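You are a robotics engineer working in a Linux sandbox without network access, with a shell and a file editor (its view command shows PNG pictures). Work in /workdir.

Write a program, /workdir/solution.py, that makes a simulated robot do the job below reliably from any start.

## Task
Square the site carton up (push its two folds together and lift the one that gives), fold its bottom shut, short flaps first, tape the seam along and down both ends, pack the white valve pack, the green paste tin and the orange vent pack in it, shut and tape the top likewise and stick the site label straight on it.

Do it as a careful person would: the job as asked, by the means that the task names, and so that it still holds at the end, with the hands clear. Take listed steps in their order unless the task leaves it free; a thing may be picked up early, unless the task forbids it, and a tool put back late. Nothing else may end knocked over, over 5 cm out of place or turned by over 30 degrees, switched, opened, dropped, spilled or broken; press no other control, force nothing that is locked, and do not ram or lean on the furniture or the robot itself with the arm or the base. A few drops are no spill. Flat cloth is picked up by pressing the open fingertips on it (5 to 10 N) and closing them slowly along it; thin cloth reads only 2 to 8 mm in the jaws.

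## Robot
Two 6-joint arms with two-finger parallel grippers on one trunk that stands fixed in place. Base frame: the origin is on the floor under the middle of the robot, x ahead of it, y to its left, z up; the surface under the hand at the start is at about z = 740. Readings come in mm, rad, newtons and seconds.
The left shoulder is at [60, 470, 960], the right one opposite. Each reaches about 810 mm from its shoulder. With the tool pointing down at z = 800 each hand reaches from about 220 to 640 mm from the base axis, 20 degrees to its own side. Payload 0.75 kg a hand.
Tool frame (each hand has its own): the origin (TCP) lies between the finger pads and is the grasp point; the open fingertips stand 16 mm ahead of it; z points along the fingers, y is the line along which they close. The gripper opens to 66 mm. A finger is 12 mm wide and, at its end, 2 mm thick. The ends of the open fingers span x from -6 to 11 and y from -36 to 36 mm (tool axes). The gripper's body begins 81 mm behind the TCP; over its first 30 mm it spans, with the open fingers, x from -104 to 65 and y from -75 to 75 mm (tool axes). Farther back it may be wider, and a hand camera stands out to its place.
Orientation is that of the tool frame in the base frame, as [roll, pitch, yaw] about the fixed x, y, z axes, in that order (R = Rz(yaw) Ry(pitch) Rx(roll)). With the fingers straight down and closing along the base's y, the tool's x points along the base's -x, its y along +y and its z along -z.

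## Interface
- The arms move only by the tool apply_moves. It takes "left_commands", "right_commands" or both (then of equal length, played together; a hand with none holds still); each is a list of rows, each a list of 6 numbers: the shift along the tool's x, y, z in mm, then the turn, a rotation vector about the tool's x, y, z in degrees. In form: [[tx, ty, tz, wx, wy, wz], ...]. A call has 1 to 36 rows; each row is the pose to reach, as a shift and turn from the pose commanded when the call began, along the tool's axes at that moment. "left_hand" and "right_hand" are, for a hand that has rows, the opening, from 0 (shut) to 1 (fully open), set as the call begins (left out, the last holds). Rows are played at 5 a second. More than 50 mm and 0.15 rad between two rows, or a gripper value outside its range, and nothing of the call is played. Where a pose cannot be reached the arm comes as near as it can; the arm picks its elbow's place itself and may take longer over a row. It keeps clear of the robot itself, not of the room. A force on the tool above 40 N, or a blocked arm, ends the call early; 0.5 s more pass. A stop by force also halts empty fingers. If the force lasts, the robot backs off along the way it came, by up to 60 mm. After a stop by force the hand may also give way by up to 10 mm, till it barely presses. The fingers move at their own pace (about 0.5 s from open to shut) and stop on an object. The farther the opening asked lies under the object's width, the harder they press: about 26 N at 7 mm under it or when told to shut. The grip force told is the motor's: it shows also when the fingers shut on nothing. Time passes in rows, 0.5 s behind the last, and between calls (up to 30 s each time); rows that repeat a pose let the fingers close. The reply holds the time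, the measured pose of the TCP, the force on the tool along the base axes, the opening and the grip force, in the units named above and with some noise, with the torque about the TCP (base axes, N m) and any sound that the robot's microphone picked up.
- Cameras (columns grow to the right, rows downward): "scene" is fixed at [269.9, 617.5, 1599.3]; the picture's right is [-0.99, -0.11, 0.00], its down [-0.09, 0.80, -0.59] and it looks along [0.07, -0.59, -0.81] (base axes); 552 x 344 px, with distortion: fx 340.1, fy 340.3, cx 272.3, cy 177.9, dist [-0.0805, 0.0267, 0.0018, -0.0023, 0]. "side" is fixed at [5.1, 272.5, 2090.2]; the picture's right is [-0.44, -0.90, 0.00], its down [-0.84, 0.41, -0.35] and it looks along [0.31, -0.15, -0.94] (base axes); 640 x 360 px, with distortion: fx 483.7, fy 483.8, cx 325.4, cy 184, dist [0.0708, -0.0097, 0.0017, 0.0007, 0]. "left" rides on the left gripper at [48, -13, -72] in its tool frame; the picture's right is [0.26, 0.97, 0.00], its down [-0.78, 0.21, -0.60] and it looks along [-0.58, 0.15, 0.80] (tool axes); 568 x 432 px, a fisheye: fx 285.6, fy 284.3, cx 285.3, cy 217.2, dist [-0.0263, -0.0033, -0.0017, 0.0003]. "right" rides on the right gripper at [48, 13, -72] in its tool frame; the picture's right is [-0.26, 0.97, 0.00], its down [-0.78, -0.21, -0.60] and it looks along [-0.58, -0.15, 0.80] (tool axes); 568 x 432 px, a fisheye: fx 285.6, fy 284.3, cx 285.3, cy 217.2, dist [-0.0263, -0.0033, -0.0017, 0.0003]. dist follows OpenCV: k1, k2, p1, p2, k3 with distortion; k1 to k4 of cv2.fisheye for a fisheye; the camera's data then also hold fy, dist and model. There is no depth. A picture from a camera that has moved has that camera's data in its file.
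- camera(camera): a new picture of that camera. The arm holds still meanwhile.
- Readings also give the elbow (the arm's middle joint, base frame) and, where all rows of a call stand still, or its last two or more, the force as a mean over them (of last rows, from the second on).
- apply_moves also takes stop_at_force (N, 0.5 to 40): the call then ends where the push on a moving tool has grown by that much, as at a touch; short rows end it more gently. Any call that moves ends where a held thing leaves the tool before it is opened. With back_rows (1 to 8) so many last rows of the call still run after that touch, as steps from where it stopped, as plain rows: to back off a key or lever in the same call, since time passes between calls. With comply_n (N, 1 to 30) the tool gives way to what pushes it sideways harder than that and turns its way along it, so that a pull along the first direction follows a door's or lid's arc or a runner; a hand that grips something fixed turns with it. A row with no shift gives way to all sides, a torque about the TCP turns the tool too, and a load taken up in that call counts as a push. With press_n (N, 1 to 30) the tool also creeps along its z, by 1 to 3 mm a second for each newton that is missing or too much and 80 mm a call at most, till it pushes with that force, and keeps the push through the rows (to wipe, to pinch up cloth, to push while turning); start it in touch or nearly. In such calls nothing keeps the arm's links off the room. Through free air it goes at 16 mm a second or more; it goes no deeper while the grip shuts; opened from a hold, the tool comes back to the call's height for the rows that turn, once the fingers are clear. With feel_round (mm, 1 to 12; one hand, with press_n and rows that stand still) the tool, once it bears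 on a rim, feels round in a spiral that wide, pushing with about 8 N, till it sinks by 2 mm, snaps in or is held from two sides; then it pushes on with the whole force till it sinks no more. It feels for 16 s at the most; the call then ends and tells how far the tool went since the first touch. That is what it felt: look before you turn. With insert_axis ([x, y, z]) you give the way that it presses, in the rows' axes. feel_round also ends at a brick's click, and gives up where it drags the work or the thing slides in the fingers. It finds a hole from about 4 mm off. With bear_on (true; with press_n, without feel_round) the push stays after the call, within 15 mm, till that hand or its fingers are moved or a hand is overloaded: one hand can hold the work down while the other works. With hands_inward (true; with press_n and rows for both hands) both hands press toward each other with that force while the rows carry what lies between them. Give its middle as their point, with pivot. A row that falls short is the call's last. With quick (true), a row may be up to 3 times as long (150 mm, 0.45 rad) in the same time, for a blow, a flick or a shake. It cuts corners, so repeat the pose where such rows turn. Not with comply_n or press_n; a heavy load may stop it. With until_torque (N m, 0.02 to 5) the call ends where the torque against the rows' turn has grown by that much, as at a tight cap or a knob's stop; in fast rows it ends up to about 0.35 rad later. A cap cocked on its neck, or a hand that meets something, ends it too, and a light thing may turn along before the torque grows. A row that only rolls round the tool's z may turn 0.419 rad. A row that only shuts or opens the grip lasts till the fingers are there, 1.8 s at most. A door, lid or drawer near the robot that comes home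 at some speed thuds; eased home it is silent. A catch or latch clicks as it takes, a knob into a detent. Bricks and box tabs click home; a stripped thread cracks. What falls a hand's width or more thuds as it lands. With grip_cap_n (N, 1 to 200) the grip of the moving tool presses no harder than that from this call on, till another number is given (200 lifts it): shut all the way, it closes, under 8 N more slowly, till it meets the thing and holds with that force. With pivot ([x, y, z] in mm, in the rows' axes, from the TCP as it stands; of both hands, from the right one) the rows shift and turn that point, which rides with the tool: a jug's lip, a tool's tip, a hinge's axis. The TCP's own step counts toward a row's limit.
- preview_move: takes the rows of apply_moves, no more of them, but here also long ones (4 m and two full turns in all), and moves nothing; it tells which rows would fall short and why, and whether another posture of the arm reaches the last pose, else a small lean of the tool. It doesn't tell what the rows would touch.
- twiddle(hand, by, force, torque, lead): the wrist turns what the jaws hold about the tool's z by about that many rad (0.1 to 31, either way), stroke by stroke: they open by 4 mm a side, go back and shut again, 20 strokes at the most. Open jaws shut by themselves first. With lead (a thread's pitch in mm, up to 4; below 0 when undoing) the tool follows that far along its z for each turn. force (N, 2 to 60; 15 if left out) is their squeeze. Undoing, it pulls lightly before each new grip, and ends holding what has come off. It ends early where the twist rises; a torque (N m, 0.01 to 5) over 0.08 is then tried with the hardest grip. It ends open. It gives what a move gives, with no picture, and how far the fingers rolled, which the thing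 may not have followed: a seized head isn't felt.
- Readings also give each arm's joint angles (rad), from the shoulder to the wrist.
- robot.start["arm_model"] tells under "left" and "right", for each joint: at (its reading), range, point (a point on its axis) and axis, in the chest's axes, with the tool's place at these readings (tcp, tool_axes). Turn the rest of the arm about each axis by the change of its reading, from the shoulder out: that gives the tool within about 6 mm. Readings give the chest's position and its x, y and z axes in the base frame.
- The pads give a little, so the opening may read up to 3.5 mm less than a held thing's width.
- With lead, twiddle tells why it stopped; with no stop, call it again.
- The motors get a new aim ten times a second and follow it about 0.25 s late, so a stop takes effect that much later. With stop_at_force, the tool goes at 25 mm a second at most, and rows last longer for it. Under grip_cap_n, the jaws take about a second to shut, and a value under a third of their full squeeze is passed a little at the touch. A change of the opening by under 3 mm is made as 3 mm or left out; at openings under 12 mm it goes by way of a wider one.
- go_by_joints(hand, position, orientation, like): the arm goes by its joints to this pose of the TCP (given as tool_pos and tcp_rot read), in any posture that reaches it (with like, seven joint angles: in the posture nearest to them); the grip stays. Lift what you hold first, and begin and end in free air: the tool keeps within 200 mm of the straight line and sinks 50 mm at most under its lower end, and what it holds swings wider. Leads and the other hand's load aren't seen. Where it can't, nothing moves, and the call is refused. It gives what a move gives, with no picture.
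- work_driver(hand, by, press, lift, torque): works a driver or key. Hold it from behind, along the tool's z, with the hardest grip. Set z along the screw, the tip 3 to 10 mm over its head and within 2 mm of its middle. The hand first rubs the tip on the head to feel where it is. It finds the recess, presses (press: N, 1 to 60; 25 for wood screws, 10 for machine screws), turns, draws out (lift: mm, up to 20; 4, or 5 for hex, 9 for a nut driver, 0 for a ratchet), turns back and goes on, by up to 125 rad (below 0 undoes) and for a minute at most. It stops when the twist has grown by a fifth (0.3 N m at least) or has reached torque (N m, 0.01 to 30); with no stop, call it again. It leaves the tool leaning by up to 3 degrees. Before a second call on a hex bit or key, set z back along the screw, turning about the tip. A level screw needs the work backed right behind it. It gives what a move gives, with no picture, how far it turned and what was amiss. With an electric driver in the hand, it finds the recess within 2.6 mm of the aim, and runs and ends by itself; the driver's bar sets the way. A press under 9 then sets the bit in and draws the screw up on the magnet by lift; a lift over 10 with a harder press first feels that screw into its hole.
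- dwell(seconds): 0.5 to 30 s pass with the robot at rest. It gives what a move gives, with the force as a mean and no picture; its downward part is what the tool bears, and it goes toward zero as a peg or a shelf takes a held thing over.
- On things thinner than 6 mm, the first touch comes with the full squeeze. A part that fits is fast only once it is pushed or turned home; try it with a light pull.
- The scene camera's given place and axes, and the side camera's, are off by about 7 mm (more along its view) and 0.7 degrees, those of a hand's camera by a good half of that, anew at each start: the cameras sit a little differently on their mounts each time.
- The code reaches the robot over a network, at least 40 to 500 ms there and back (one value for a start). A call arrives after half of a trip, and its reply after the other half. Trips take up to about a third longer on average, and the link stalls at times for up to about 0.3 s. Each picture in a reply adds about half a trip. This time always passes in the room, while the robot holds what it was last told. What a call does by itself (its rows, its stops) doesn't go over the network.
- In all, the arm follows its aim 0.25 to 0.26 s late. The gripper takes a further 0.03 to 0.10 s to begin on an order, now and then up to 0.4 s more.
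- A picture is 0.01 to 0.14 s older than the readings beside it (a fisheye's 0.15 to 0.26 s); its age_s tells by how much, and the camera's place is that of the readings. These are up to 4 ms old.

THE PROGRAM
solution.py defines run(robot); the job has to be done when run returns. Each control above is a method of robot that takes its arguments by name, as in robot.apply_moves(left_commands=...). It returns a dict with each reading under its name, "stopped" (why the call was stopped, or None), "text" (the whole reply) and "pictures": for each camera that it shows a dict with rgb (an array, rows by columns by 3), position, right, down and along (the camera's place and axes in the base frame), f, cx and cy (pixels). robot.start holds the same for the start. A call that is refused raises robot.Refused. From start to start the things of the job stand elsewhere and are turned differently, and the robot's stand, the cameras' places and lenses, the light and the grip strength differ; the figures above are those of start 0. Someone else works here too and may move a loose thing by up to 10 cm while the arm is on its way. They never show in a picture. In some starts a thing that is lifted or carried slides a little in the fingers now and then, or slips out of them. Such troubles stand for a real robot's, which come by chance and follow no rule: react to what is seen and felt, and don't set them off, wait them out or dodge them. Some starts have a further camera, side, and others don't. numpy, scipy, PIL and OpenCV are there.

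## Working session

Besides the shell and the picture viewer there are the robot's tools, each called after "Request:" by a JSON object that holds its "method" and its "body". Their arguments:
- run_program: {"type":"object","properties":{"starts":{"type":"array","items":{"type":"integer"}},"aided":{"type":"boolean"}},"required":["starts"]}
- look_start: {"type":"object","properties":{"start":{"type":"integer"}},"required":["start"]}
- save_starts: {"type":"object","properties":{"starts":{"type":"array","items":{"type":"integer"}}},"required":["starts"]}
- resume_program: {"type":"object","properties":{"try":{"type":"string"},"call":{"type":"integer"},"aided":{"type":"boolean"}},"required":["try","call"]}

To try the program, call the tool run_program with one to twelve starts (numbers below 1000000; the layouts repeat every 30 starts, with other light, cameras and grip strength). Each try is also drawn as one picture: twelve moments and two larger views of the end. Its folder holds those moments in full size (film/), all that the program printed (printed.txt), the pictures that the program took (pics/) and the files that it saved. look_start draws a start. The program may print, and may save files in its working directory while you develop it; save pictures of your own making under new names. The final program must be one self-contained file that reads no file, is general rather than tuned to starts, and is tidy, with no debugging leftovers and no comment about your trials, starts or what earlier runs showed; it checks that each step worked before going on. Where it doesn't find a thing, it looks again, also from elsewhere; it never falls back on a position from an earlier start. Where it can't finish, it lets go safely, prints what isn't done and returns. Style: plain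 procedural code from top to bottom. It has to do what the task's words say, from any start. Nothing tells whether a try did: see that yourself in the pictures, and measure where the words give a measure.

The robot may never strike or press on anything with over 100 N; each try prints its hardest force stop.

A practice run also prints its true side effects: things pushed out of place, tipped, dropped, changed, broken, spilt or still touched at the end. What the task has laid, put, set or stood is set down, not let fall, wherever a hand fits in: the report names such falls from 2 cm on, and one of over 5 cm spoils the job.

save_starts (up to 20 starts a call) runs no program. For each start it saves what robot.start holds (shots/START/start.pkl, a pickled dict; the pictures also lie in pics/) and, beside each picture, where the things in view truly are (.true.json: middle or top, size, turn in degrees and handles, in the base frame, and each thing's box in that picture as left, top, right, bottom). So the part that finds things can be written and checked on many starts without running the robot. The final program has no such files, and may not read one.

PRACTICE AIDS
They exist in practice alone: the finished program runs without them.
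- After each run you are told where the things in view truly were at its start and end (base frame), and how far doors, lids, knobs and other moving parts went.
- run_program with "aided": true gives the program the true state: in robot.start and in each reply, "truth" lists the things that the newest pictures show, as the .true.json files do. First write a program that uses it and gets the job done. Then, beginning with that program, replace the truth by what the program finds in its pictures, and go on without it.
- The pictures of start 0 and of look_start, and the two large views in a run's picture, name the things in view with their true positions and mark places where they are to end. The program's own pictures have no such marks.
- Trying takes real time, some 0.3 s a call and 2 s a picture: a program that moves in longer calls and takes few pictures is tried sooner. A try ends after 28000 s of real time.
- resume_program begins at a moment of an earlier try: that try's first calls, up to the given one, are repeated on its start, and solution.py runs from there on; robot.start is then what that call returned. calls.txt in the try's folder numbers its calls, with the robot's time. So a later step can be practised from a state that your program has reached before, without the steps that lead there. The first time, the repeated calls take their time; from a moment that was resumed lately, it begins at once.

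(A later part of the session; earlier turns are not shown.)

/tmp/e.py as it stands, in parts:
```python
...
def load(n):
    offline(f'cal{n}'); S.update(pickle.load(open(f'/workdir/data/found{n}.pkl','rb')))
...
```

Request:
{"method": "run_program", "body": {"starts": [0,1,2,3,5,7], "aided": true}}

```text
start 0: the program ran to its end; ended at 488 s after 229 calls; force stops 0; side effects: none; picture: runs/062_start0/film.png
truly, at the start (base frame, mm): site carton middle [462.0, -67.0, 742.0], turned -129.0 degrees; white valve pack middle [324.0, 153.0, 759.0], turned -93.0 degrees; site carton inside top [428.0, -39.0, 818.0], turned -129.0 degrees; green paste tin middle [417.0, 369.0, 758.0], turned 136.0 degrees; orange vent pack middle [303.0, 369.0, 756.0], turned 7.0 degrees; site label middle [481.0, 210.0, 815.0], turned -122.0 degrees; site carton back bottom flap middle [299.0, -127.0, 751.0], turned to 0.0 degrees (shut 90.0, open 0.0); site carton back wall middle [368.0, -184.0, 751.0], turned to 178.0 degrees (shut 90.0, open 0.0); site carton front bottom flap middle [393.0, -11.0, 742.0], turned to 0.0 degrees (shut 90.0, open 0.0); site carton left bottom flap middle [419.0, 14.0, 748.0], turned to 0.0 degrees (shut 90.0, open 0.0); site carton left wall middle [484.0, -40.0, 748.0], turned to 2.0 degrees (shut 90.0, open 0.0); site carton back top flap middle [436.0, -240.0, 751.0], turned to 0.0 degrees (shut 90.0, open 0.0); label feeder middle [503.0, 196.0, 777.0], turned -122.0 degrees; site carton front top flap middle [531.0, -123.0, 742.0], turned to 0.0 degrees (shut 90.0, open 0.0); site carton left top flap middle [550.0, -94.0, 748.0], turned to 0.0 degrees (shut 90.0, open 0.0); blue tape gun middle [409.0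, -432.0, 769.0], turned 14.0 degrees
truly, at the end (base frame, mm): site carton middle [430.0, -39.0, 742.0], turned -93.0 degrees; white valve pack middle [320.0, 199.0, 759.0], turned -169.0 degrees; site carton inside top [386.0, -36.0, 818.0], turned -93.0 degrees; green paste tin middle [417.0, 369.0, 758.0], turned 136.0 degrees; orange vent pack middle [303.0, 369.0, 756.0], turned 7.0 degrees; site label middle [481.0, 210.0, 815.0], turned -122.0 degrees; blue tape gun middle [499.0, -701.0, 769.0], turned 14.0 degrees
truly, parts that move: site carton back bottom flap turns from 90 (shut) to 0 (open) degrees: 0 at the start, 0 to 0.3 on the way, 0.3 at the end; site carton back wall turns from 90 (shut) to 0 (open) degrees: 178 at the start, 97.7 to 178 on the way, 153.6 at the end; site carton front bottom flap turns from 90 (shut) to 0 (open) degrees: 0 at the start, 0 to 0.4 on the way, 0.3 at the end; site carton left bottom flap turns from 90 (shut) to 0 (open) degrees: 0 at the start, 0 to 0.2 on the way, 0.2 at the end; site carton left wall turns from 90 (shut) to 0 (open) degrees: 2 at the start, 2 to 82.3 on the way, 26.4 at the end; site carton back top flap turns from 90 (shut) to 0 (open) degrees: 0 at the start, 0 to 0.1 on the way, 0.1 at the end; site carton front top flap turns from 90 (shut) to 0 (open) degrees: 0 at the start, 0 to 0.8 on the way, 0.8 at the end; site carton left top flap turns from 90 (shut) to 0 (open) degrees: 0 at the start, -1.1 to 0 on the way, -1.1 at the end

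start 1: the program ran to its end; ended at 567 s after 231 calls; force stops 0; side effects: none; picture: runs/062_start1/film.png
truly, at the start (base frame, mm): site carton middle [291.0, -157.0, 742.0], turned -75.0 degrees; white valve pack middle [283.0, 149.0, 759.0], turned -95.0 degrees; site carton inside top [248.0, -168.0, 818.0], turned -75.0 degrees; green paste tin middle [378.0, 182.0, 758.0], turned 69.0 degrees; orange vent pack middle [307.0, 47.0, 756.0], turned -37.0 degrees; site label middle [499.0, 118.0, 815.0], turned -79.0 degrees; site carton back wall middle [330.0, -302.0, 751.0], turned to 178.0 degrees (shut 90.0, open 0.0); site carton back top flap middle [415.0, -279.0, 751.0], turned to 0.0 degrees (shut 90.0, open 0.0); label feeder middle [524.0, 123.0, 777.0], turned -79.0 degrees; site carton front top flap middle [377.0, -134.0, 742.0], turned to 0.0 degrees (shut 90.0, open 0.0); site carton right wall middle [339.0, -336.0, 744.0], turned to 2.0 degrees (shut 90.0, open 0.0); site carton right top flap middle [421.0, -314.0, 744.0], turned to -0.0 degrees (shut 90.0, open 0.0); site carton left wall middle [282.0, -123.0, 748.0], turned to 2.0 degrees (shut 90.0, open 0.0); site carton left top flap middle [364.0, -101.0, 748.0], turned to 0.0 degrees (shut 90.0, open 0.0); site carton back bottom flap middle [244.0, -325.0, 751.0], turned to 0.0 degrees (shut 90.0, open 0.0); site carton front bottom flap middle [205.0, -180.0, 742.0], turned to 0.0 degrees (shut 90.0, open 0.0)
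truly, at the end (base frame, mm): site carton middle [439.0, -114.0, 742.0], turned -85.0 degrees; white valve pack middle [283.0, 149.0, 759.0], turned -95.0 degrees; site carton inside top [394.0, -118.0, 818.0], turned -85.0 degrees; green paste tin middle [378.0, 182.0, 758.0], turned 69.0 degrees; orange vent pack middle [301.0, 259.0, 756.0], turned -13.0 degrees; site label middle [499.0, 118.0, 815.0], turned -79.0 degrees; blue tape gun middle [516.0, -627.0, 769.0], turned 4.0 degrees; site carton back bottom flap middle [362.0, -255.0, 812.0], turned to 0.3 degrees (shut 90.0, open 0.0); site carton right bottom flap middle [369.0, -299.0, 776.0], turned to 0.2 degrees (shut 90.0, open 0.0); site carton back wall middle [450.0, -248.0, 813.0], turned to 153.5 degrees (shut 90.0, open 0.0); site carton right wall middle [454.0, -292.0, 775.0], turned to 26.5 degrees (shut 90.0, open 0.0)
truly, parts that move: site carton back wall turns from 90 (shut) to 0 (open) degrees: 178 at the start, 98.3 to 178 on the way, 153.5 at the end; site carton back top flap turns from 90 (shut) to 0 (open) degrees: 0 at the start, 0 to 0.3 on the way, 0.3 at the end; site carton front top flap turns from 90 (shut) to 0 (open) degrees: 0 at the start, 0 to 0.9 on the way, 0.9 at the end; site carton right wall turns from 90 (shut) to 0 (open) degrees: 2 at the start, 2 to 81.7 on the way, 26.5 at the end; site carton right top flap turns from 90 (shut) to 0 (open) degrees: -0 at the start, -0 to 0.2 on the way, 0 at the end; site carton left wall turns from 90 (shut) to 0 (open) degrees: 2 at the start, 2 to 81.7 on the way, 26.5 at the end; site carton left top flap turns from 90 (shut) to 0 (open) degrees: 0 at the start, -1 to 0 on the way, -1 at the end; site carton back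 bottom flap turns from 90 (shut) to 0 (open) degrees: 0 at the start, 0 to 0.3 on the way, 0.3 at the end

start 2: the program ran to its end; ended at 461 s after 196 calls; force stops 0; side effects: none; picture: runs/062_start2/film.png
truly, at the start (base frame, mm): site carton middle [440.0, -182.0, 742.0], turned -64.0 degrees; white valve pack middle [422.0, 49.0, 759.0], turned -157.0 degrees; site carton inside top [400.0, -202.0, 818.0], turned -64.0 degrees; green paste tin middle [297.0, 72.0, 758.0], turned 47.0 degrees; orange vent pack middle [311.0, 218.0, 756.0], turned 43.0 degrees; site label middle [556.0, 100.0, 815.0], turned -59.0 degrees; site carton left bottom flap middle [348.0, -188.0, 748.0], turned to 0.0 degrees (shut 90.0, open 0.0); site carton left wall middle [425.0, -150.0, 748.0], turned to 2.0 degrees (shut 90.0, open 0.0); site carton front bottom flap middle [361.0, -221.0, 742.0], turned to 0.0 degrees (shut 90.0, open 0.0); site carton left top flap middle [501.0, -113.0, 748.0], turned to 0.0 degrees (shut 90.0, open 0.0); site carton front top flap middle [520.0, -142.0, 742.0], turned to 0.0 degrees (shut 90.0, open 0.0); site carton back bottom flap middle [427.0, -356.0, 751.0], turned to 0.0 degrees (shut 90.0, open 0.0); site carton back wall middle [507.0, -316.0, 751.0], turned to 178.0 degrees (shut 90.0, open 0.0); label feeder middle [578.0, 113.0, 777.0], turned -59.0 degrees; site carton back top flap middle [586.0, -277.0, 751.0], turned to 0.0 degrees (shut 90.0, open 0.0); blue tape gun middle [469.0, -557.0, 769.0], turned 29.0 degrees
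truly, at the end (base frame, mm): site carton middle [442.0, -192.0, 742.0], turned -59.0 degrees; white valve pack middle [420.0, 186.0, 759.0], turned -157.0 degrees; site carton inside top [403.0, -215.0, 818.0], turned -59.0 degrees; green paste tin middle [377.0, 286.0, 758.0], turned 96.0 degrees; orange vent pack middle [311.0, 218.0, 756.0], turned 43.0 degrees; site label middle [556.0, 100.0, 815.0], turned -59.0 degrees; site carton back bottom flap middle [442.0, -367.0, 751.0], turned to -0.1 degrees (shut 90.0, open 0.0); blue tape gun middle [521.0, -641.0, 769.0], turned 15.0 degrees; site carton back wall middle [518.0, -321.0, 751.0], turned to 178.0 degrees (shut 90.0, open 0.0)
truly, parts that move: site carton left bottom flap turns from 90 (shut) to 0 (open) degrees: 0 at the start, -0.1 to 0.2 on the way, -0.1 at the end; site carton left wall turns from 90 (shut) to 0 (open) degrees: 2 at the start, 2 to 5.8 on the way, 2 at the end; site carton front bottom flap turns from 90 (shut) to 0 (open) degrees: 0 at the start, 0 to 0.4 on the way, 0.4 at the end; site carton left top flap turns from 90 (shut) to 0 (open) degrees: 0 at the start, 0 to 0.3 on the way, 0.3 at the end; site carton front top flap turns from 90 (shut) to 0 (open) degrees: 0 at the start, 0 to 0.4 on the way, 0.1 at the end; site carton back bottom flap turns from 90 (shut) to 0 (open) degrees: 0 at the start, -0.1 to 0.3 on the way, -0.1 at the end; site carton back wall turns from 90 (shut) to 0 (open) degrees: 178 at the start, 174.2 to 178 on the way, 178 at the end; site carton back top flap turns from 90 (shut) to 0 (open) degrees: 0 at the start, -0.2 to 0.3 on the way, -0.2 at the end

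start 3: the program ran to its end; ended at 499 s after 230 calls; force stops 0; side effects: none; picture: runs/062_start3/film.png
truly, at the start (base frame, mm): site carton middle [415.0, 25.0, 742.0], turned -90.0 degrees; white valve pack middle [358.0, 182.0, 759.0], turned 168.0 degrees; site carton inside top [370.0, 25.0, 818.0], turned -90.0 degrees; green paste tin middle [583.0, 135.0, 758.0], turned -13.0 degrees; orange vent pack middle [320.0, 335.0, 756.0], turned 155.0 degrees; site label middle [530.0, 250.0, 815.0], turned -90.0 degrees; site carton front bottom flap middle [326.0, 25.0, 742.0], turned to 0.0 degrees (shut 90.0, open 0.0); site carton back bottom flap middle [326.0, -125.0, 751.0], turned to 0.0 degrees (shut 90.0, open 0.0); site carton left bottom flap middle [330.0, 60.0, 748.0], turned to 0.0 degrees (shut 90.0, open 0.0); site carton right bottom flap middle [330.0, -160.0, 744.0], turned to -0.0 degrees (shut 90.0, open 0.0); site carton back wall middle [415.0, -125.0, 751.0], turned to 178.0 degrees (shut 90.0, open 0.0); site carton left wall middle [415.0, 60.0, 748.0], turned to 2.0 degrees (shut 90.0, open 0.0); site carton right wall middle [415.0, -160.0, 744.0], turned to 2.0 degrees (shut 90.0, open 0.0); site carton front top flap middle [504.0, 25.0, 742.0], turned to 0.0 degrees (shut 90.0, open 0.0); site carton left top flap middle [500.0, 60.0, 748.0], turned to 0.0 degrees (shut 90.0, open 0.0); site carton back top flap middle [504.0, -125.0, 751.0], turned to 0.0 degrees (shut 90.0, open 0.0)
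truly, at the end (base frame, mm): site carton middle [436.0, 92.0, 742.0], turned -99.0 degrees; white valve pack middle [423.0, 340.0, 759.0], turned 93.0 degrees; site carton inside top [392.0, 99.0, 818.0], turned -99.0 degrees; green paste tin middle [582.0, 381.0, 758.0], turned -89.0 degrees; orange vent pack middle [320.0, 335.0, 756.0], turned 155.0 degrees; site label middle [530.0, 251.0, 815.0], turned -90.0 degrees; blue tape gun middle [519.0, -496.0, 769.0], turned 15.0 degrees
truly, parts that move: site carton front bottom flap turns from 90 (shut) to 0 (open) degrees: 0 at the start, 0 to 1.2 on the way, 1.1 at the end; site carton back bottom flap turns from 90 (shut) to 0 (open) degrees: 0 at the start, 0 to 0.2 on the way, 0.2 at the end; site carton left bottom flap turns from 90 (shut) to 0 (open) degrees: 0 at the start, -0.2 to 0 on the way, -0.2 at the end; site carton right bottom flap turns from 90 (shut) to 0 (open) degrees: -0 at the start, -0 to 0.5 on the way, 0.5 at the end; site carton back wall turns from 90 (shut) to 0 (open) degrees: 178 at the start, 96.9 to 178 on the way, 154.9 at the end; site carton left wall turns from 90 (shut) to 0 (open) degrees: 2 at the start, 2 to 83.1 on the way, 25.1 at the end; site carton right wall turns from 90 (shut) to 0 (open) degrees: 2 at the start, 2 to 83.1 on the way, 18.8 at the end; site carton front top flap turns from 90 (shut) to 0 (open) degrees: 0 at the start, 0 to 1.1 on the way, 0.7 at the end

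start 5: the program ran to its end; ended at 542 s after 246 calls; force stops 0; side effects: none; picture: runs/062_start5/film.png
truly, at the start (base frame, mm): site carton middle [423.0, -116.0, 742.0], turned -94.0 degrees; white valve pack middle [445.0, 146.0, 759.0], turned 69.0 degrees; site carton inside top [378.0, -113.0, 818.0], turned -94.0 degrees; green paste tin middle [532.0, 293.0, 758.0], turned 38.0 degrees; orange vent pack middle [309.0, 281.0, 756.0], turned -130.0 degrees; site label middle [562.0, 133.0, 815.0], turned -76.0 degrees; label feeder middle [588.0, 139.0, 777.0], turned -76.0 degrees; site carton left bottom flap middle [340.0, -75.0, 748.0], turned to 0.0 degrees (shut 90.0, open 0.0); site carton front bottom flap middle [334.0, -110.0, 742.0], turned to 0.0 degrees (shut 90.0, open 0.0); site carton back bottom flap middle [325.0, -260.0, 751.0], turned to 0.0 degrees (shut 90.0, open 0.0); site carton left wall middle [425.0, -81.0, 748.0], turned to 2.0 degrees (shut 90.0, open 0.0); site carton back wall middle [414.0, -265.0, 751.0], turned to 178.0 degrees (shut 90.0, open 0.0); site carton left top flap middle [510.0, -86.0, 748.0], turned to 0.0 degrees (shut 90.0, open 0.0); site carton front top flap middle [512.0, -121.0, 742.0], turned to 0.0 degrees (shut 90.0, open 0.0); site carton back top flap middle [502.0, -271.0, 751.0], turned to 0.0 degrees (shut 90.0, open 0.0); carton leaflet middle [677.0, -189.0, 873.0], turned -102.0 degrees
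truly, at the end (base frame, mm): site carton middle [400.0, -60.0, 742.0], turned -87.0 degrees; white valve pack middle [443.0, 197.0, 759.0], turned -6.0 degrees; site carton inside top [356.0, -62.0, 818.0], turned -87.0 degrees; green paste tin middle [532.0, 293.0, 758.0], turned 38.0 degrees; orange vent pack middle [309.0, 281.0, 756.0], turned -130.0 degrees; site label middle [562.0, 133.0, 815.0], turned -76.0 degrees; blue tape gun middle [564.0, -548.0, 769.0], turned 4.0 degrees; site carton right bottom flap middle [326.0, -242.0, 776.0], turned to -0.0 degrees (shut 90.0, open 0.0); site carton back bottom flap middle [320.0, -199.0, 813.0], turned to 0.1 degrees (shut 90.0, open 0.0); site carton right wall middle [411.0, -237.0, 776.0], turned to 26.7 degrees (shut 90.0, open 0.0); site carton back wall middle [408.0, -193.0, 813.0], turned to 153.3 degrees (shut 90.0, open 0.0)
truly, parts that move: site carton left bottom flap turns from 90 (shut) to 0 (open) degrees: 0 at the start, -1 to 0 on the way, -1 at the end; site carton front bottom flap turns from 90 (shut) to 0 (open) degrees: 0 at the start, 0 to 0.9 on the way, 0.9 at the end; site carton back bottom flap turns from 90 (shut) to 0 (open) degrees: 0 at the start, 0 to 0.1 on the way, 0.1 at the end; site carton left wall turns from 90 (shut) to 0 (open) degrees: 2 at the start, 2 to 81.9 on the way, 26.7 at the end; site carton back wall turns from 90 (shut) to 0 (open) degrees: 178 at the start, 98.1 to 178 on the way, 153.3 at the end; site carton left top flap turns from 90 (shut) to 0 (open) degrees: 0 at the start, -1 to 0 on the way, -1 at the end; site carton front top flap turns from 90 (shut) to 0 (open) degrees: 0 at the start, 0 to 0.8 on the way, 0.8 at the end; site carton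 back top flap turns from 90 (shut) to 0 (open) degrees: 0 at the start, 0 to 0.1 on the way, 0.1 at the end

start 7: the program ran to its end; ended at 487 s after 245 calls; force stops 0; side effects: none; picture: runs/062_start7/film.png
truly, at the start (base frame, mm): site carton middle [436.0, -106.0, 742.0], turned -86.0 degrees; white valve pack middle [322.0, 173.0, 759.0], turned 131.0 degrees; site carton inside top [391.0, -109.0, 818.0], turned -86.0 degrees; green paste tin middle [375.0, 342.0, 758.0], turned 79.0 degrees; orange vent pack middle [455.0, 257.0, 756.0], turned -59.0 degrees; site label middle [560.0, 132.0, 815.0], turned -72.0 degrees; site carton left bottom flap middle [349.0, -77.0, 748.0], turned to 0.0 degrees (shut 90.0, open 0.0); site carton front bottom flap middle [347.0, -112.0, 742.0], turned to 0.0 degrees (shut 90.0, open 0.0); site carton left wall middle [434.0, -71.0, 748.0], turned to 2.0 degrees (shut 90.0, open 0.0); site carton back bottom flap middle [357.0, -262.0, 751.0], turned to 0.0 degrees (shut 90.0, open 0.0); site carton left top flap middle [518.0, -66.0, 748.0], turned to 0.0 degrees (shut 90.0, open 0.0); site carton back wall middle [445.0, -256.0, 751.0], turned to 178.0 degrees (shut 90.0, open 0.0); site carton front top flap middle [525.0, -101.0, 742.0], turned to 0.0 degrees (shut 90.0, open 0.0); site carton right bottom flap middle [363.0, -296.0, 744.0], turned to -0.0 degrees (shut 90.0, open 0.0); site carton right wall middle [448.0, -291.0, 744.0], turned to 2.0 degrees (shut 90.0, open 0.0); site carton back top flap middle [534.0, -250.0, 751.0], turned to 0.0 degrees (shut 90.0, open 0.0)
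truly, at the end (base frame, mm): site carton middle [439.0, -70.0, 742.0], turned -88.0 degrees; white valve pack middle [322.0, 183.0, 759.0], turned -179.0 degrees; site carton inside top [395.0, -71.0, 818.0], turned -88.0 degrees; green paste tin middle [375.0, 342.0, 758.0], turned 79.0 degrees; orange vent pack middle [455.0, 257.0, 756.0], turned -59.0 degrees; site label middle [560.0, 132.0, 815.0], turned -72.0 degrees; blue tape gun middle [440.0, -622.0, 769.0], turned 14.0 degrees; site carton right bottom flap middle [360.0, -250.0, 776.0], turned to 0.5 degrees (shut 90.0, open 0.0); site carton back bottom flap middle [355.0, -206.0, 814.0], turned to 0.2 degrees (shut 90.0, open 0.0); site carton right wall middle [445.0, -248.0, 776.0], turned to 27.0 degrees (shut 90.0, open 0.0); site carton back wall middle [443.0, -204.0, 814.0], turned to 153.0 degrees (shut 90.0, open 0.0)
truly, parts that move: site carton left bottom flap turns from 90 (shut) to 0 (open) degrees: 0 at the start, 0 to 0.2 on the way, 0.2 at the end; site carton front bottom flap turns from 90 (shut) to 0 (open) degrees: 0 at the start, 0 to 1.1 on the way, 1.1 at the end; site carton left wall turns from 90 (shut) to 0 (open) degrees: 2 at the start, 2 to 82.8 on the way, 27 at the end; site carton back bottom flap turns from 90 (shut) to 0 (open) degrees: 0 at the start, 0 to 0.2 on the way, 0.2 at the end; site carton left top flap turns from 90 (shut) to 0 (open) degrees: 0 at the start, -1.1 to 0 on the way, -1.1 at the end; site carton back wall turns from 90 (shut) to 0 (open) degrees: 178 at the start, 97.2 to 178 on the way, 153 at the end; site carton front top flap turns from 90 (shut) to 0 (open) degrees: 0 at the start, 0 to 0.7 on the way, 0.7 at the end; site carton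 right bottom flap turns from 90 (shut) to 0 (open) degrees: -0 at the start, -0 to 0.5 on the way, 0.5 at the end
```

```bash
cd /workdir; for n in 0 1 2 3 5 7; do echo "#### $n"; cut -c1-230 runs/062_start$n/log.txt; done
```

```text
#### 0
   0 == 0 look the bench over t=0
  45 CHECKPOINT s0_1 062_start0 45
  45 == 1 make room t=86
  51 prepare_squaring flat carton True [ 408. -126.] -128 err [1.6 2.6] -0.7
  57 make_room valve pack True [318. 155.] -94 err [-0.1 -0.6] 1.1
  61 take_good valve pack True [316. 155.] -93 err [ 1.2 -0.6] 0.4
  76 take_gun tape gun True [ 406. -428.] 15 err [-0.3 -1.8] -0.4
  79 take_gun tape gun True [ 406. -429.] 15 err [-0.8 -1.3] -0.4
  86 held gun True off grip [-2.8 -0.1  0.2 -0.2 -2.6 -0.3] roller err [-2.5 -4.  -5.3]
  96 drag_flat flat carton True [ 408. -124.] -128 err [1.6 0.4] -1.0
 109 prepare_squaring flat carton True [ 392. -133.] -83 err [0.1 4.1] 0.3
 115 make_room valve pack True [315. 161.] 36 err [-0.3 -0.7] -0.2
 119 take_good valve pack True [314. 162.] 36 err [ 0.5 -1.5] -0.1
 131 drag_flat flat carton True [ 391. -131.] -82 err [1.6 2.8] -0.9
 144 prepare_squaring flat carton True [ 420. -199.] -83 err [-0.1  0.6] -0.1
 144 CHECKPOINT s0_2 062_start0 144
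 144 == 2 square the carton up t=287
 148 open_fold flat carton True [ 418. -196.] -81 err [ 1.6 -1.8] -1.2
 150 floor {'left': np.float64(-0.12580540197120627), 'right': np.float64(-0.8050316056571774)}
 158 spans 346.0 348.4
 167 square_up share 0.95 K [ 416. -190.  779.] -83 err [ 1.1  0.1 -1. ] [0.3 0.  0.3] upper [ 4.  2.  0. -1.] true [0. 0. 0. 0.] shear -62/-63
 185 square_up share 0.47 K [ 445. -156.  800.] -3 err [-4.4 57.2 17.4] [-12.1 -19.2   1.8] upper [1. 1. 2. 9.] true [nan nan -0. -0.] shear 40/-62
 185 CHECKPOINT s0_3 062_start0 185
 185 == 3 stand it up t=376
 192 Mishap: the carton's flap was missed
 192    AT pinch:146 < carry_carton:153 < stand_up:141 < attempt:60
 201 Mishap: the carton's flap was missed
 201    AT pinch:146 < carry_carton:153 < stand_up:141 < attempt:60
 212 Mishap: the carton's flap was missed
 212    AT pinch:146 < carry_carton:153 < stand_up:141 < attempt:60
 222 Mishap: the carton's flap was missed
 222    AT pinch:146 < carry_carton:153 < stand_up:141 < attempt:60
 228 FAILED Trouble("the carton's flap was missed") attempt:70 < go:141
#### 1
   0 == 0 look the bench over t=0
  45 CHECKPOINT s1_1 062_start1 45
  45 == 1 make room t=103
  51 prepare_squaring flat carton True [ 314. -228.] -73 err [ 1.  -0.2] -0.7
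  58 make_room vent pack True [308.  49.] -37 err [-0.6 -0. ] 1.2
  62 take_good vent pack True [308.  48.] -37 err [-0.1  0.6] 0.6
  76 take_gun tape gun True [ 477. -480.] 10 err [ 0.  -2.9] 0.4
  79 take_gun tape gun True [ 477. -481.] 11 err [ 0.1 -1.9] 0.3
  88 held gun True off grip [-6.8  0.4 -0.4 -1.  -4.6 -2.4] roller err [ -6.9 -12.    7.8]
  96 drag_flat flat carton True [ 315. -228.] -72 err [-0.1  0.6] -1.7
 109 prepare_squaring flat carton True [ 445. -253.] -74 err [0.8 0.5] -1.1
 109 CHECKPOINT s1_2 062_start1 109
 109 == 2 square the carton up t=262
 113 open_fold flat carton True [ 443. -250.] -74 err [ 2.5 -1.9] -0.9
 115 floor {'left': np.float64(-0.6605783761665407), 'right': np.float64(-1.5057626572842082)}
 124 spans 380.4 348.3
 133 prepare_squaring flat carton True [ 446. -252.] -73 err [0.6 1.6] -1.0
 137 open_fold flat carton True [ 445. -254.] -73 err [0.8 4.3] -1.0
 139 floor {'left': np.float64(-0.7147930073407451), 'right': np.float64(-1.3205772918802268)}
 148 spans 343.5 348.7
 157 square_up share 0.95 K [ 442. -246.  779.] -73 err [-0.3 -0.5  0. ] [0.2 0.1 0.4] upper [-0.  1.  0. -0.] true [0. 0. 0. 0.] shear -62/-62
 166   [ ['heard: thud'] fold_over/travel ]
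 188 square_up share 0.32 K [ 410. -136.  816.] 6 err [-16.6 -54.3   0.1] [ 7.7 12.6  0.3] upper [ 1. -2.  6.  5.] true [ 0.  0. nan  0.] shear 15/-62
 188 CHECKPOINT s1_3 062_start1 188
 188 == 3 stand it up t=449
 194 Mishap: the carton's flap was missed
 194    AT pinch:146 < carry_carton:153 < stand_up:141 < attempt:60
 203 Mishap: the carton's flap was missed
 203    AT pinch:146 < carry_carton:153 < stand_up:141 < attempt:60
 213 Mishap: the carton's flap was missed
 213    AT pinch:146 < carry_carton:153 < stand_up:141 < attempt:60
 224 Mishap: the carton's flap was missed
 224    AT pinch:146 < carry_carton:153 < stand_up:141 < attempt:60
 230 FAILED Trouble("the carton's flap was missed") attempt:70 < go:141
#### 2
   0 == 0 look the bench over t=0
  45 CHECKPOINT s2_1 062_start2 45
  45 == 1 make room t=102
  51 prepare_squaring flat carton True [ 471. -257.] -63 err [-2.1  1.7] -1.1
  57 make_room valve pack True [420.  43.] 23 err [-0.1  0.6] -0.1
  61 take_good valve pack True [420.  43.] 23 err [0.1 0.6] -0.2
  78 make_room paste tin True [295.  68.] 0 err [ 0.3 -0.6] 46.6
  82 take_good paste tin True [295.  68.] 0 err [ 0.3 -0.8] 46.6
  96 take_gun tape gun True [ 462. -561.] 28 err [ 0.4 -2.2] 0.8
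  99 take_gun tape gun True [ 462. -560.] 28 err [ 0.4 -2.2] 0.1
 107 held gun True off grip [-5.1  0.4 -0.7 -0.6 -6.4 -1.6] roller err [-4.9 -9.1  3.6]
 112 CHECKPOINT s2_2 062_start2 112
 112 == 2 square the carton up t=254
 117 open_fold flat carton True [ 471. -261.] -63 err [-1.9  5.4] -1.7
 119 floor {'left': np.float64(-0.7417319631083501), 'right': np.float64(-0.42868649399383685)}
 125   [stopped: stopped in row 10 (right hand): the arm was blocked; the commanded pose is now the measure square_up/open_fold ]
 125 Mishap: stopped in row 10 (right hand): the arm was blocked; the commanded pose is now the measured one
 125    AT open_fold:82 < square_up:124 < attempt:60
 136 open_fold flat carton True [ 472. -263.] -61 err [-1.3  5. ] -1.3
 138 floor {'left': np.float64(-0.6158482829879404), 'right': np.float64(-0.26762667299271925)}
 146   [stopped: stopped in row 10 (right hand): the arm was blocked; the commanded pose is now the measure square_up/open_fold ]
 146 Mishap: stopped in row 10 (right hand): the arm was blocked; the commanded pose is now the measured one
 146    AT open_fold:82 < square_up:124 < attempt:60
 157 open_fold flat carton True [ 476. -264.] -59 err [-0.7  5.4] -1.1
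 159 floor {'left': np.float64(-0.7976921528011189), 'right': np.float64(-0.3039548596084387)}
 167   [stopped: stopped in row 10 (right hand): the arm was blocked; the commanded pose is now the measure square_up/open_fold ]
 167 Mishap: stopped in row 10 (right hand): the arm was blocked; the commanded pose is now the measured one
 167    AT open_fold:82 < square_up:124 < attempt:60
 178 open_fold flat carton True [ 476. -269.] -59 err [ 5.5 -5.5] -1.7
 180 floor {'left': np.float64(-0.6770126231747327), 'right': np.float64(-0.3905715000678356)}
 188   [stopped: stopped in row 10 (right hand): the arm was blocked (hand on something outside); the comma square_up/open_fold ]
 188 Mishap: stopped in row 10 (right hand): the arm was blocked (hand on something outside); the commanded pose is now the measured one
 188    AT open_fold:82 < square_up:124 < attempt:60
 195 FAILED Trouble('stopped in row 10 (right hand): the arm was blocked (hand on something outside); the commanded pose is now the measured one') attempt:70 < go:141
#### 3
   0 == 0 look the bench over t=0
  45 CHECKPOINT s3_1 062_start3 45
  45 == 1 make room t=91
  51 prepare_squaring flat carton True [418. -50.] -90 err [-0.3  0.2] -0.2
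  57 make_room valve pack True [359. 181.] -12 err [0.1 0.1] 0.5
  60 take_good valve pack True [359. 182.] -12 err [ 0.2 -0.4] 0.1
  80 make_room paste tin True [585. 135.] 0 err [ 0.2 -0. ] -12.7
  85 take_good paste tin True [587. 138.] 0 err [-2.  -2.4] -12.7
 101 take_gun tape gun True [ 424. -380.] 10 err [-0.6 -1.4] 0.1
 104 take_gun tape gun True [ 423. -380.] 11 err [-0.1 -0.9] -0.4
 111 held gun True off grip [-3.8  0.2  0.6 -0.3 -6.4 -0.4] roller err [-2.1 -2.1 -0.1]
 119 drag_flat flat carton True [416. -52.] -88 err [1.2 1.9] -1.4
 133 prepare_squaring flat carton True [433. -90.] -90 err [-1.3  0.1] -0.3
 133 CHECKPOINT s3_2 062_start3 133
 133 == 2 square the carton up t=270
 137 open_fold flat carton True [430. -88.] -90 err [ 1.2 -1.9] -1.1
 139 floor {'left': np.float64(-0.4408635426616456), 'right': np.float64(-0.8162084044457742)}
 146 spans 346.6 348.9
 155 square_up share 0.94 K [432. -80. 780.] -91 err [ 0.4  0.2 -0.7] [ 0.3 -0.   0.3] upper [ 2. -4.  1.  4.] true [-0.  0.  0.  0.] shear -62/-62
 164   [ ['heard: thud'] fold_over/travel ]
 185 square_up share 0.24 K [445. -24. 792.] -4 err [-13.1  34.   12.1] [ -6.2 -23.1  -3.8] upper [3. 8. 3. 1.] true [nan  0.  0.  0.] shear 49/-62
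 185 CHECKPOINT s3_3 062_start3 185
 185 == 3 stand it up t=381
 191 Mishap: the carton's flap was missed
 191    AT pinch:146 < carry_carton:153 < stand_up:141 < attempt:60
 201 Mishap: the carton's flap was missed
 201    AT pinch:146 < carry_carton:153 < stand_up:141 < attempt:60
 212 Mishap: the carton's flap was missed
 212    AT pinch:146 < carry_carton:153 < stand_up:141 < attempt:60
 223 Mishap: the carton's flap was missed
 223    AT pinch:146 < carry_carton:153 < stand_up:141 < attempt:60
 229 FAILED Trouble("the carton's flap was missed") attempt:70 < go:141
#### 5
   0 == 0 look the bench over t=0
  45 CHECKPOINT s5_1 062_start5 45
  45 == 1 make room t=96
  51 prepare_squaring flat carton True [ 423. -189.] -92 err [-0.9  0.3] -1.0
  57 make_room valve pack True [446. 148.] 69 err [-0.   0.2] 0.4
  61 take_good valve pack True [446. 149.] 70 err [ 0.  -0.2] -0.1
  75 take_gun tape gun True [ 507. -508.] 0 err [-0.5 -1. ] -0.3
  78 take_gun tape gun True [ 508. -508.] 1 err [-1.7 -0.9] -1.0
  87 held gun True off grip [-1.5  0.  -0.1 -0.5 -4.2 -0.7] roller err [-3.  -1.6 -2.6]
  96 drag_flat flat carton True [ 420. -190.] -92 err [1.4 2.1] -1.9
 109 prepare_squaring flat carton True [ 409. -215.] -94 err [-0.8  0.1] -0.6
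 109 CHECKPOINT s5_2 062_start5 109
 109 == 2 square the carton up t=241
 113 open_fold flat carton True [ 408. -212.] -92 err [-0.1 -2.4] -2.0
 115 floor {'left': np.float64(-0.6587274486435035), 'right': np.float64(-0.05845517662066868)}
 124 spans 345.2 348.7
 133 square_up share 0.91 K [ 406. -204.  778.] -93 err [ 0.3 -0.3 -0.1] [0.2 0.  0. ] upper [ 5.  1.  1. -4.] true [-0.  0.  0.  0.] shear -63/-63
 163 Mishap: the carton does not look as it should
 163    AT see_carton:95 < square_up:130 < attempt:60
 188 Mishap: the carton does not look as it should
 188    AT see_carton:95 < square_up:130 < attempt:60
 213 Mishap: the carton does not look as it should
 213    AT see_carton:95 < square_up:130 < attempt:60
 238 Mishap: the carton does not look as it should
 238    AT see_carton:95 < square_up:130 < attempt:60
 245 FAILED Trouble('the carton does not look as it should') attempt:70 < go:141
#### 7
   0 == 0 look the bench over t=0
  45 CHECKPOINT s7_1 062_start7 45
  45 == 1 make room t=91
  51 prepare_squaring flat carton True [ 445. -183.] -86 err [0.  0.5] 0.1
  57 make_room valve pack True [324. 171.] -49 err [ 0.1 -0.2] 0.4
  61 take_good valve pack True [325. 172.] -49 err [-0.2 -0.4] 0.2
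  74 take_gun tape gun True [ 458. -466.] 23 err [ 0.2 -1.8] 0.5
  77 take_gun tape gun True [ 459. -466.] 23 err [-0.9 -1.6] 0.1
  86 held gun True off grip [-5.7  0.5 -0.2 -0.7 -7.6 -1.6] roller err [-5.  -8.2  5.2]
  95 drag_flat flat carton True [ 443. -184.] -85 err [2.3 1.8] -0.9
 108 prepare_squaring flat carton True [ 446. -227.] -87 err [-0.6  0.8] -1.0
 108 CHECKPOINT s7_2 062_start7 108
 108 == 2 square the carton up t=217
 112 open_fold flat carton True [ 444. -224.] -86 err [ 1.4 -2.9] -1.8
 114 floor {'left': np.float64(-0.6748920128828786), 'right': np.float64(-0.7157912115731051)}
 123 spans 344.9 348.5
 132 square_up share 0.95 K [ 445. -216.  780.] -88 err [ 0.5 -0.  -0.6] [0.3 0.1 0.3] upper [2. 3. 1. 2.] true [-0.  0.  0.  0.] shear -61/-62
 141   [ ['heard: thud'] fold_over/travel ]
 163 Mishap: the carton does not look as it should
 163    AT see_carton:95 < square_up:130 < attempt:60
 188 Mishap: the carton does not look as it should
 188    AT see_carton:95 < square_up:130 < attempt:60
 213 Mishap: the carton does not look as it should
 213    AT see_carton:95 < square_up:130 < attempt:60
 238 Mishap: the carton does not look as it should
 238    AT see_carton:95 < square_up:130 < attempt:60
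 244 FAILED Trouble('the carton does not look as it should') attempt:70 < go:141
```

```bash
cd /workdir; sed -n 150,175p runs/062_start1/trace.txt; sed -n 128,146p runs/062_start5/trace.txt; ls runs/062_start1 runs/062_start1/film; grep -n fold_over runs/059_start4/log.txt | cut -c1-200 | head -40
```

```text
150 apply_ open_fold:93  L17 [380. -75. 755.] F[-2.  2.  4.] w0.0 R17 [ 491. -417.  843.] F[-6. -0.  2.] w24.4 
151 apply_ open_fold:94  L9 [378. -59. 808.] F[ 1. -2. -6.] w0.0 R9 [ 503. -463.  881.] F[ 2. -0. -5.] w24.4 
152 apply_ travel:152  L13 [ 348.  -65. 1029.] F[ 2. -1. -4.] w65.8 
153 dwell peer:27  
154 camera peer:27 left 
155 apply_ travel:152  R10 [ 305. -337. 1050.] F[4. 1. 2.] w65.8 
156 dwell peer:27  
157 camera peer:27 right 
158 apply_ travel:152  L13 [375. -51. 793.] F[ 0. -2.  2.] w0.0 
159 apply_ fold_over:106  L8 [382. -70. 758.] F[-6.  9.  3.] w0.0 
160 apply_ travel:152  R6 [ 288. -335. 1179.] F[ 2.  0. -3.] w24.4 
161 apply_ travel:152  R14 [ 496. -451.  836.] F[-8.  2.  3.] w24.4 
162 apply_ fold_over:108  R7 [ 486. -416.  827.] F[ 9. -2. -5.] w24.4 
163 apply_ fold_over:110  R19 [ 460. -323.  902.] F[ 7. -3. -3.] w24.4 
164 apply_ fold_over:111  R4 [ 460. -323.  901.] F[ 7. -2. -2.] w24.4 
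165 apply_ fold_over:112  L10 [368. -24. 858.] F[ 6. -7. -6.] w0.0 
166 apply_ travel:152  L19 [ 358.  533. 1098.] F[7. 2. 3.] w66.0 heard: thud
167 apply_ fold_over:114  R20 [ 421. -200.  864.] F[-6. -3.  1.] w23.8 
168 apply_ fold_over:115  R18 [ 454. -304.  906.] F[-6.  1.  2.] w23.8 
169 apply_ withdraw:165  R10 [ 460. -325.  967.] F[ 2.  1. -4.] w23.8 
170 apply_ travel:152  L17 [ 325.   -4. 1071.] F[-5.  8. -3.] w66.0 
171 dwell peer:27  
172 camera peer:27 left 
173 apply_ travel:152  R9 [ 301. -292. 1089.] F[4. 3. 3.] w66.0 
174 dwell peer:27  
175 camera peer:27 right 
128 apply_ travel:152  L9 [ 345.  -36. 1046.] F[ 0. -1. -5.] w65.7 
129 dwell peer:27  
130 camera peer:27 left 
131 apply_ travel:152  R9 [ 282. -322. 1049.] F[ 2.  0. -5.] w65.7 
132 dwell peer:27  
133 camera peer:27 right 
134 apply_ travel:152  L9 [411.   2. 790.] F[ 2. -2.  2.] w0.0 
135 apply_ fold_over:106  L8 [405. -22. 755.] F[-7.  8.  3.] w0.0 
136 apply_ travel:152  R5 [ 259. -319. 1154.] F[-0.  1. -4.] w23.7 
137 apply_ travel:152  R12 [ 385. -410.  828.] F[ 2. -1.  3.] w23.7 
138 apply_ fold_over:108  R7 [ 388. -378.  821.] F[ 2. -0.  2.] w23.7 
139 apply_ fold_over:110  R19 [ 395. -279.  898.] F[ 1. -3. -4.] w23.7 
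140 apply_ fold_over:111  R4 [ 396. -280.  897.] F[-2. -1. -4.] w23.7 
141 apply_ fold_over:112  L10 [412.  30. 857.] F[10. -6. -4.] w0.0 
142 apply_ travel:152  L17 [ 350.  530. 1107.] F[7. 1. 3.] w66.0 
143 apply_ fold_over:114  R24 [ 402. -153.  860.] F[-6. -4.  1.] w23.7 
144 apply_ fold_over:115  R21 [ 396. -260.  900.] F[ 5.  2. -2.] w23.7 
145 apply_ withdraw:165  R10 [ 394. -281.  961.] F[ 0.  1. -5.] w23.7 
146 apply_ travel:152  L17 [ 335.    5. 1098.] F[-6. 11. -7.] w66.0 
runs/062_start1:
calls.txt
film
film.png
fit157.pkl
fit175.pkl
fit181.pkl
fit188.pkl
log.txt
pics
printed.txt
replies
solution.py
trace.txt

runs/062_start1/film:
00_0s.png
01_28s.png
02_65s.png
03_89s.png
04_129s.png
05_166s.png
06_235s.png
07_291s.png
08_364s.png
09_458s.png
10_551s.png
11_567s.png
20: 149    fold_over:106 L lag[0. 0. 0.] F[-8.  8.  3.] w0.0 C[435.0, -130.0, 742.0] y-93.0 t0 wall 27.6
21: 152    fold_over:108 R lag[0. 0. 0.] F[ 1. -4.  4.] w24.4 C[437.0, -126.0, 742.0] y-93.0 t0 wall 24.9
22: 154    fold_over:110 R lag[ 5.6  2.1 12.5] F[-3. -6.  7.] w23.3 C[443.0, -119.0, 742.0] y-93.0 t0 wall 77.2
23: 156    fold_over:111 R lag[ 5.5  2.3 12.5] F[-3. -5. 10.] w23.3 C[443.0, -119.0, 742.0] y-93.0 t0 wall 77.3
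24: 158    fold_over:112 L lag[0. 0. 0.] F[ 9. -7. -4.] w0.0 C[443.0, -118.0, 742.0] y-93.0 t0 wall 77.1
25: 161    fold_over:114 R lag[0.5 3.3 7.2] F[-8. -8. 11.] w24.1 C[436.0, -136.0, 742.0] y-93.0 t0 wall 135.0
26: 163    fold_over:115 R lag[-5.5 16.2 11.6] F[ 2.  3. 10.] w22.6 C[429.0, -144.0, 742.0] y-93.0 t0 wall 100.1
28: 174    fold_over:106 L lag[0. 0. 0.] F[-9.  9.  4.] w0.0 C[429.0, -144.0, 742.0] y-93.0 t0 wall 81.5
29: 177    fold_over:108 R lag[0. 0. 0.] F[1. 0. 4.] w24.4 C[429.0, -144.0, 742.0] y-93.0 t0 wall 81.5
30: 179    fold_over:110 R lag[-0.7  3.3  0.4] F[1. 0. 3.] w24.1 C[429.0, -144.0, 742.0] y-93.0 t0 wall 83.5
31: 181    fold_over:111 R lag[-0.8  2.5  0.3] F[-1.  1.  5.] w24.4 C[429.0, -144.0, 742.0] y-93.0 t0 wall 83.3
32: 183    fold_over:112 L lag[0. 0. 0.] F[ 8. -6. -4.] w0.0 C[429.0, -144.0, 742.0] y-93.0 t0 wall 83.2
33: 186    fold_over:114 R lag[-1.6 -0.6 -0.5] F[-5. -3.  3.] w24.1 C[429.0, -144.0, 742.0] y-93.0 t0 wall 134.9
34: 188    fold_over:115 R lag[-0.3 -0.5  1.1] F[3. 1. 0.] w24.1 C[428.0, -146.0, 742.0] y-93.0 t0 wall 88.7
```

View /workdir/runs/062_start5/film.png

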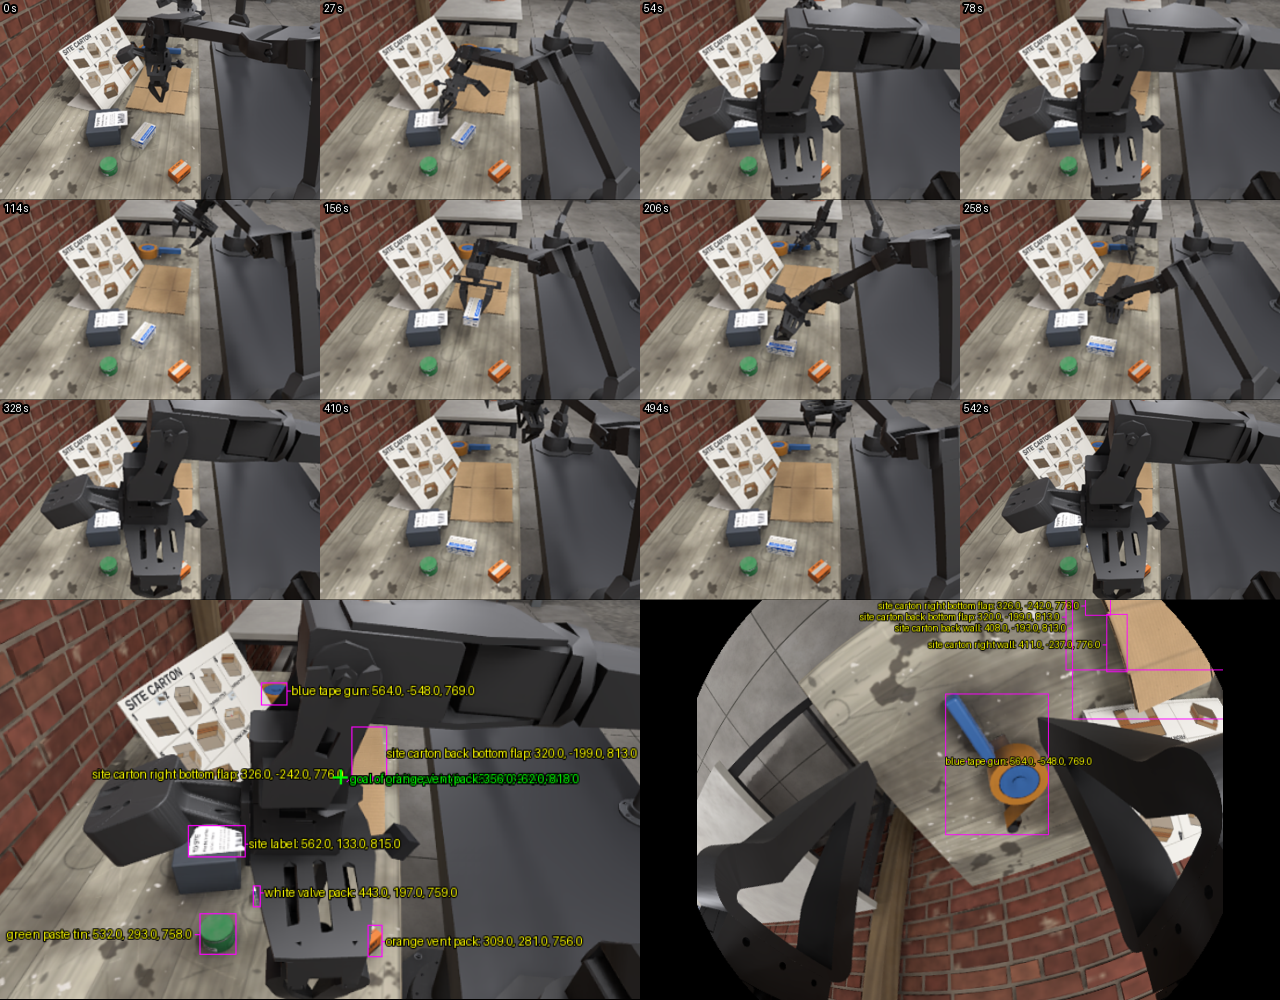

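```bash
cd /workdir; sed -n 118,126p runs/062_start2/trace.txt; sed -n 122,126p runs/062_start2/calls.txt | cut -c1-1200; python3 -c "
import pickle
print(pickle.load(open('runs/062_start2/replies/125.pkl','rb'))[1]['text'])"; for n in 0 1 3 5 7; do grep -h "open_fold:8[0-3]" runs/062_start$n/trace.txt; done; grep -l blocked runs/*/printed.txt runs/*/log.txt 2>/dev/null
```

```text
118 apply_ open_fold:66  L9 [377. -74. 764.] F[-5.  9.  5.] w0.0 R9 [ 576. -448.  770.] F[-11.   2.   3.] w24.4 
119 apply_ open_fold:67  L7 [376. -74. 755.] F[ 1. -1. 11.] w0.0 R7 [ 576. -450.  762.] F[-14.   2.   8.] w23.8 
120 apply_ open_fold:77  R8 [ 562. -424.  765.] F[15. -1. -5.] w24.4 
121 apply_ open_fold:78  R1 [ 564. -424.  769.] F[14. -2. -5.] w24.4 
122 apply_ open_fold:79  L7 [381. -83. 755.] F[-4.  7.  6.] w0.0 R7 [ 559. -416.  771.] F[14. -2. -6.] w24.6 
123 apply_ open_fold:80  L4 [380. -85. 755.] F[-3.  6.  3.] w0.0 R4 [ 560. -416.  771.] F[15. -6. -5.] w25.3 
124 apply_ open_fold:81  L7 [380. -85. 755.] F[-2.  6.  4.] w0.0 R7 [ 560. -415.  795.] F[ 5. -4. -5.] w25.3 
125 apply_ open_fold:82  L10 [379. -86. 755.] F[-0.  2.  1.] w0.0 R10 [ 562. -415.  802.] F[ 5. -3. -0.] w24.9 
126 camera attempt:65 scene 
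122 279.1 s apply_moves
123 280.7 s apply_moves
124 283.1 s apply_moves
125 286.4 s apply_moves
126 286.8 s camera
clock: 286.4
left_tool_pos: [378.9, -86.2, 754.7]
left_tcp_rot: [-2.534, 0.072, -2.759]
left_force: [-0.5, 1.5, 0.9]
left_moment: [-0.19, -0.01, -0.02]
left_grip_width: 0.0
left_finger_force: 24.2
left_joint angles: [1.042, 0.948, 0.0, 1.218, 0.072, 0.365, 1.342]
left_elbow: [199.9, 230.0, 1087.0]
right_tool_pos: [561.9, -414.8, 802.0]
right_tcp_rot: [2.627, 0.085, -2.646]
right_force: [5.2, -2.9, -0.1]
right_moment: [0.09, 0.22, 0.05]
right_grip_width: 24.9
right_finger_force: 1.4
right_joint angles: [-0.072, 0.871, 0.0, 1.157, 0.483, 1.368, -0.752]
right_elbow: [326.9, -488.9, 1107.9]
left joints allow a turn about the tool's z of: [4.363, -1.745]
right joints allow a turn about the tool's z of: [3.665, -2.269]
chest position: [0.0, -0.1, 959.9]
chest axes: [[1.0, 0.0001, 0.0], [-0.0001, 1.0, -0.0001], [0.0, 0.0001, 1.0]]
stops so far: 1
stopped in row 10 (right hand): the arm was blocked; the commanded pose is now the measured one
155 apply_ open_fold:80  L4 [400.  -2. 756.] F[-4. 11.  7.] w0.0 R4 [ 444. -379.  765.] F[ 3. -6. -3.] w25.3 
156 apply_ open_fold:81  L7 [400.  -2. 756.] F[-4. 10.  6.] w0.0 R7 [ 446. -378.  789.] F[ 3. -7. -5.] w25.4 
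157 apply_ open_fold:82  L10 [399.  -3. 756.] F[-3. 20.  6.] w0.0 R10 [ 447. -377.  792.] F[  5. -20.  -4.] w27.6 
158 apply_ open_fold:83  L13 [398.  -4. 756.] F[-4. 11.  6.] w0.0 R13 [ 443. -356.  848.] F[ 2. -7. -4.] w25.4 
121 apply_ open_fold:80  L4 [384. -68. 755.] F[-5. 13.  6.] w0.0 R4 [ 486. -426.  770.] F[ 9. -7. -6.] w24.8 
122 apply_ open_fold:81  L7 [384. -68. 755.] F[-7. 12.  6.] w0.0 R7 [ 487. -426.  795.] F[ 1. -5. -5.] w24.9 
123 apply_ open_fold:82  L10 [384. -70. 755.] F[-8. 26.  9.] w0.0 R10 [ 489. -426.  799.] F[  6. -21.  -2.] w27.0 
124 apply_ open_fold:83  L13 [388. -66. 755.] F[-0. -6.  5.] w0.0 R13 [ 486. -440.  849.] F[ 0. -0. -5.] w24.0 
145 apply_ open_fold:80  L4 [384. -72. 755.] F[-4. 10.  4.] w0.0 R4 [ 492. -428.  774.] F[ 5. -4. -4.] w25.2 
146 apply_ open_fold:81  L7 [384. -72. 755.] F[-4. 10.  5.] w0.0 R7 [ 494. -426.  800.] F[ 4. -6. -5.] w25.3 
147 apply_ open_fold:82  L10 [381. -75. 756.] F[-4. 15.  1.] w0.0 R10 [ 496. -424.  807.] F[  5. -19.   0.] w27.1 
148 apply_ open_fold:83  L13 [380. -76. 755.] F[-5.  8.  3.] w0.0 R13 [ 489. -402.  863.] F[ 8. -6. -2.] w25.1 
143 apply_ open_fold:80  L4 [428. 103. 753.] F[-4. 10.  7.] w0.0 R4 [ 428. -267.  768.] F[-6. -6.  2.] w24.4 
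144 apply_ open_fold:81  L7 [428. 103. 753.] F[-4. 10.  5.] w0.0 R7 [ 426. -266.  790.] F[ 6. -4. -5.] w24.6 
145 apply_ open_fold:82  L10 [428. 102. 752.] F[ 7. 18.  0.] w0.0 R10 [ 424. -265.  792.] F[  5. -20.  -2.] w26.4 
146 apply_ open_fold:83  L13 [428. 101. 752.] F[-3. 11.  5.] w0.0 R13 [ 429. -243.  856.] F[ 0. -9.  0.] w24.4 
121 apply_ open_fold:80  L4 [406. -22. 754.] F[-3. 11.  5.] w0.0 R4 [ 395. -389.  770.] F[-5. -5.  4.] w24.9 
122 apply_ open_fold:81  L7 [406. -22. 754.] F[-2.  9.  5.] w0.0 R7 [ 395. -389.  794.] F[ 2. -5. -6.] w24.9 
123 apply_ open_fold:82  L10 [406. -23. 754.] F[-4. 27.  6.] w0.0 R10 [ 396. -388.  797.] F[ -1. -20.  -3.] w26.7 
124 apply_ open_fold:83  L13 [404. -24. 753.] F[-0.  9.  4.] w0.0 R13 [ 397. -366.  855.] F[ 2. -6. -2.] w24.6 
120 apply_ open_fold:80  L4 [420. -30. 752.] F[-4.  9.  4.] w0.0 R4 [ 455. -402.  773.] F[ 6. -6. -6.] w25.2 
121 apply_ open_fold:81  L7 [420. -30. 752.] F[-4. 10.  4.] w0.0 R7 [ 456. -401.  797.] F[ 2. -6. -6.] w25.4 
122 apply_ open_fold:82  L10 [419. -31. 752.] F[-9. 28.  5.] w0.0 R10 [ 460. -399.  801.] F[  3. -21.  -1.] w27.7 
123 apply_ open_fold:83  L13 [419. -31. 752.] F[-4. 13.  4.] w0.0 R13 [ 458. -377.  861.] F[ 4. -8. -2.] w25.1 
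runs/012_start4/printed.txt
runs/029_start4/printed.txt
runs/033_start4/printed.txt
runs/045_start4/printed.txt
runs/062_start2/log.txt
```

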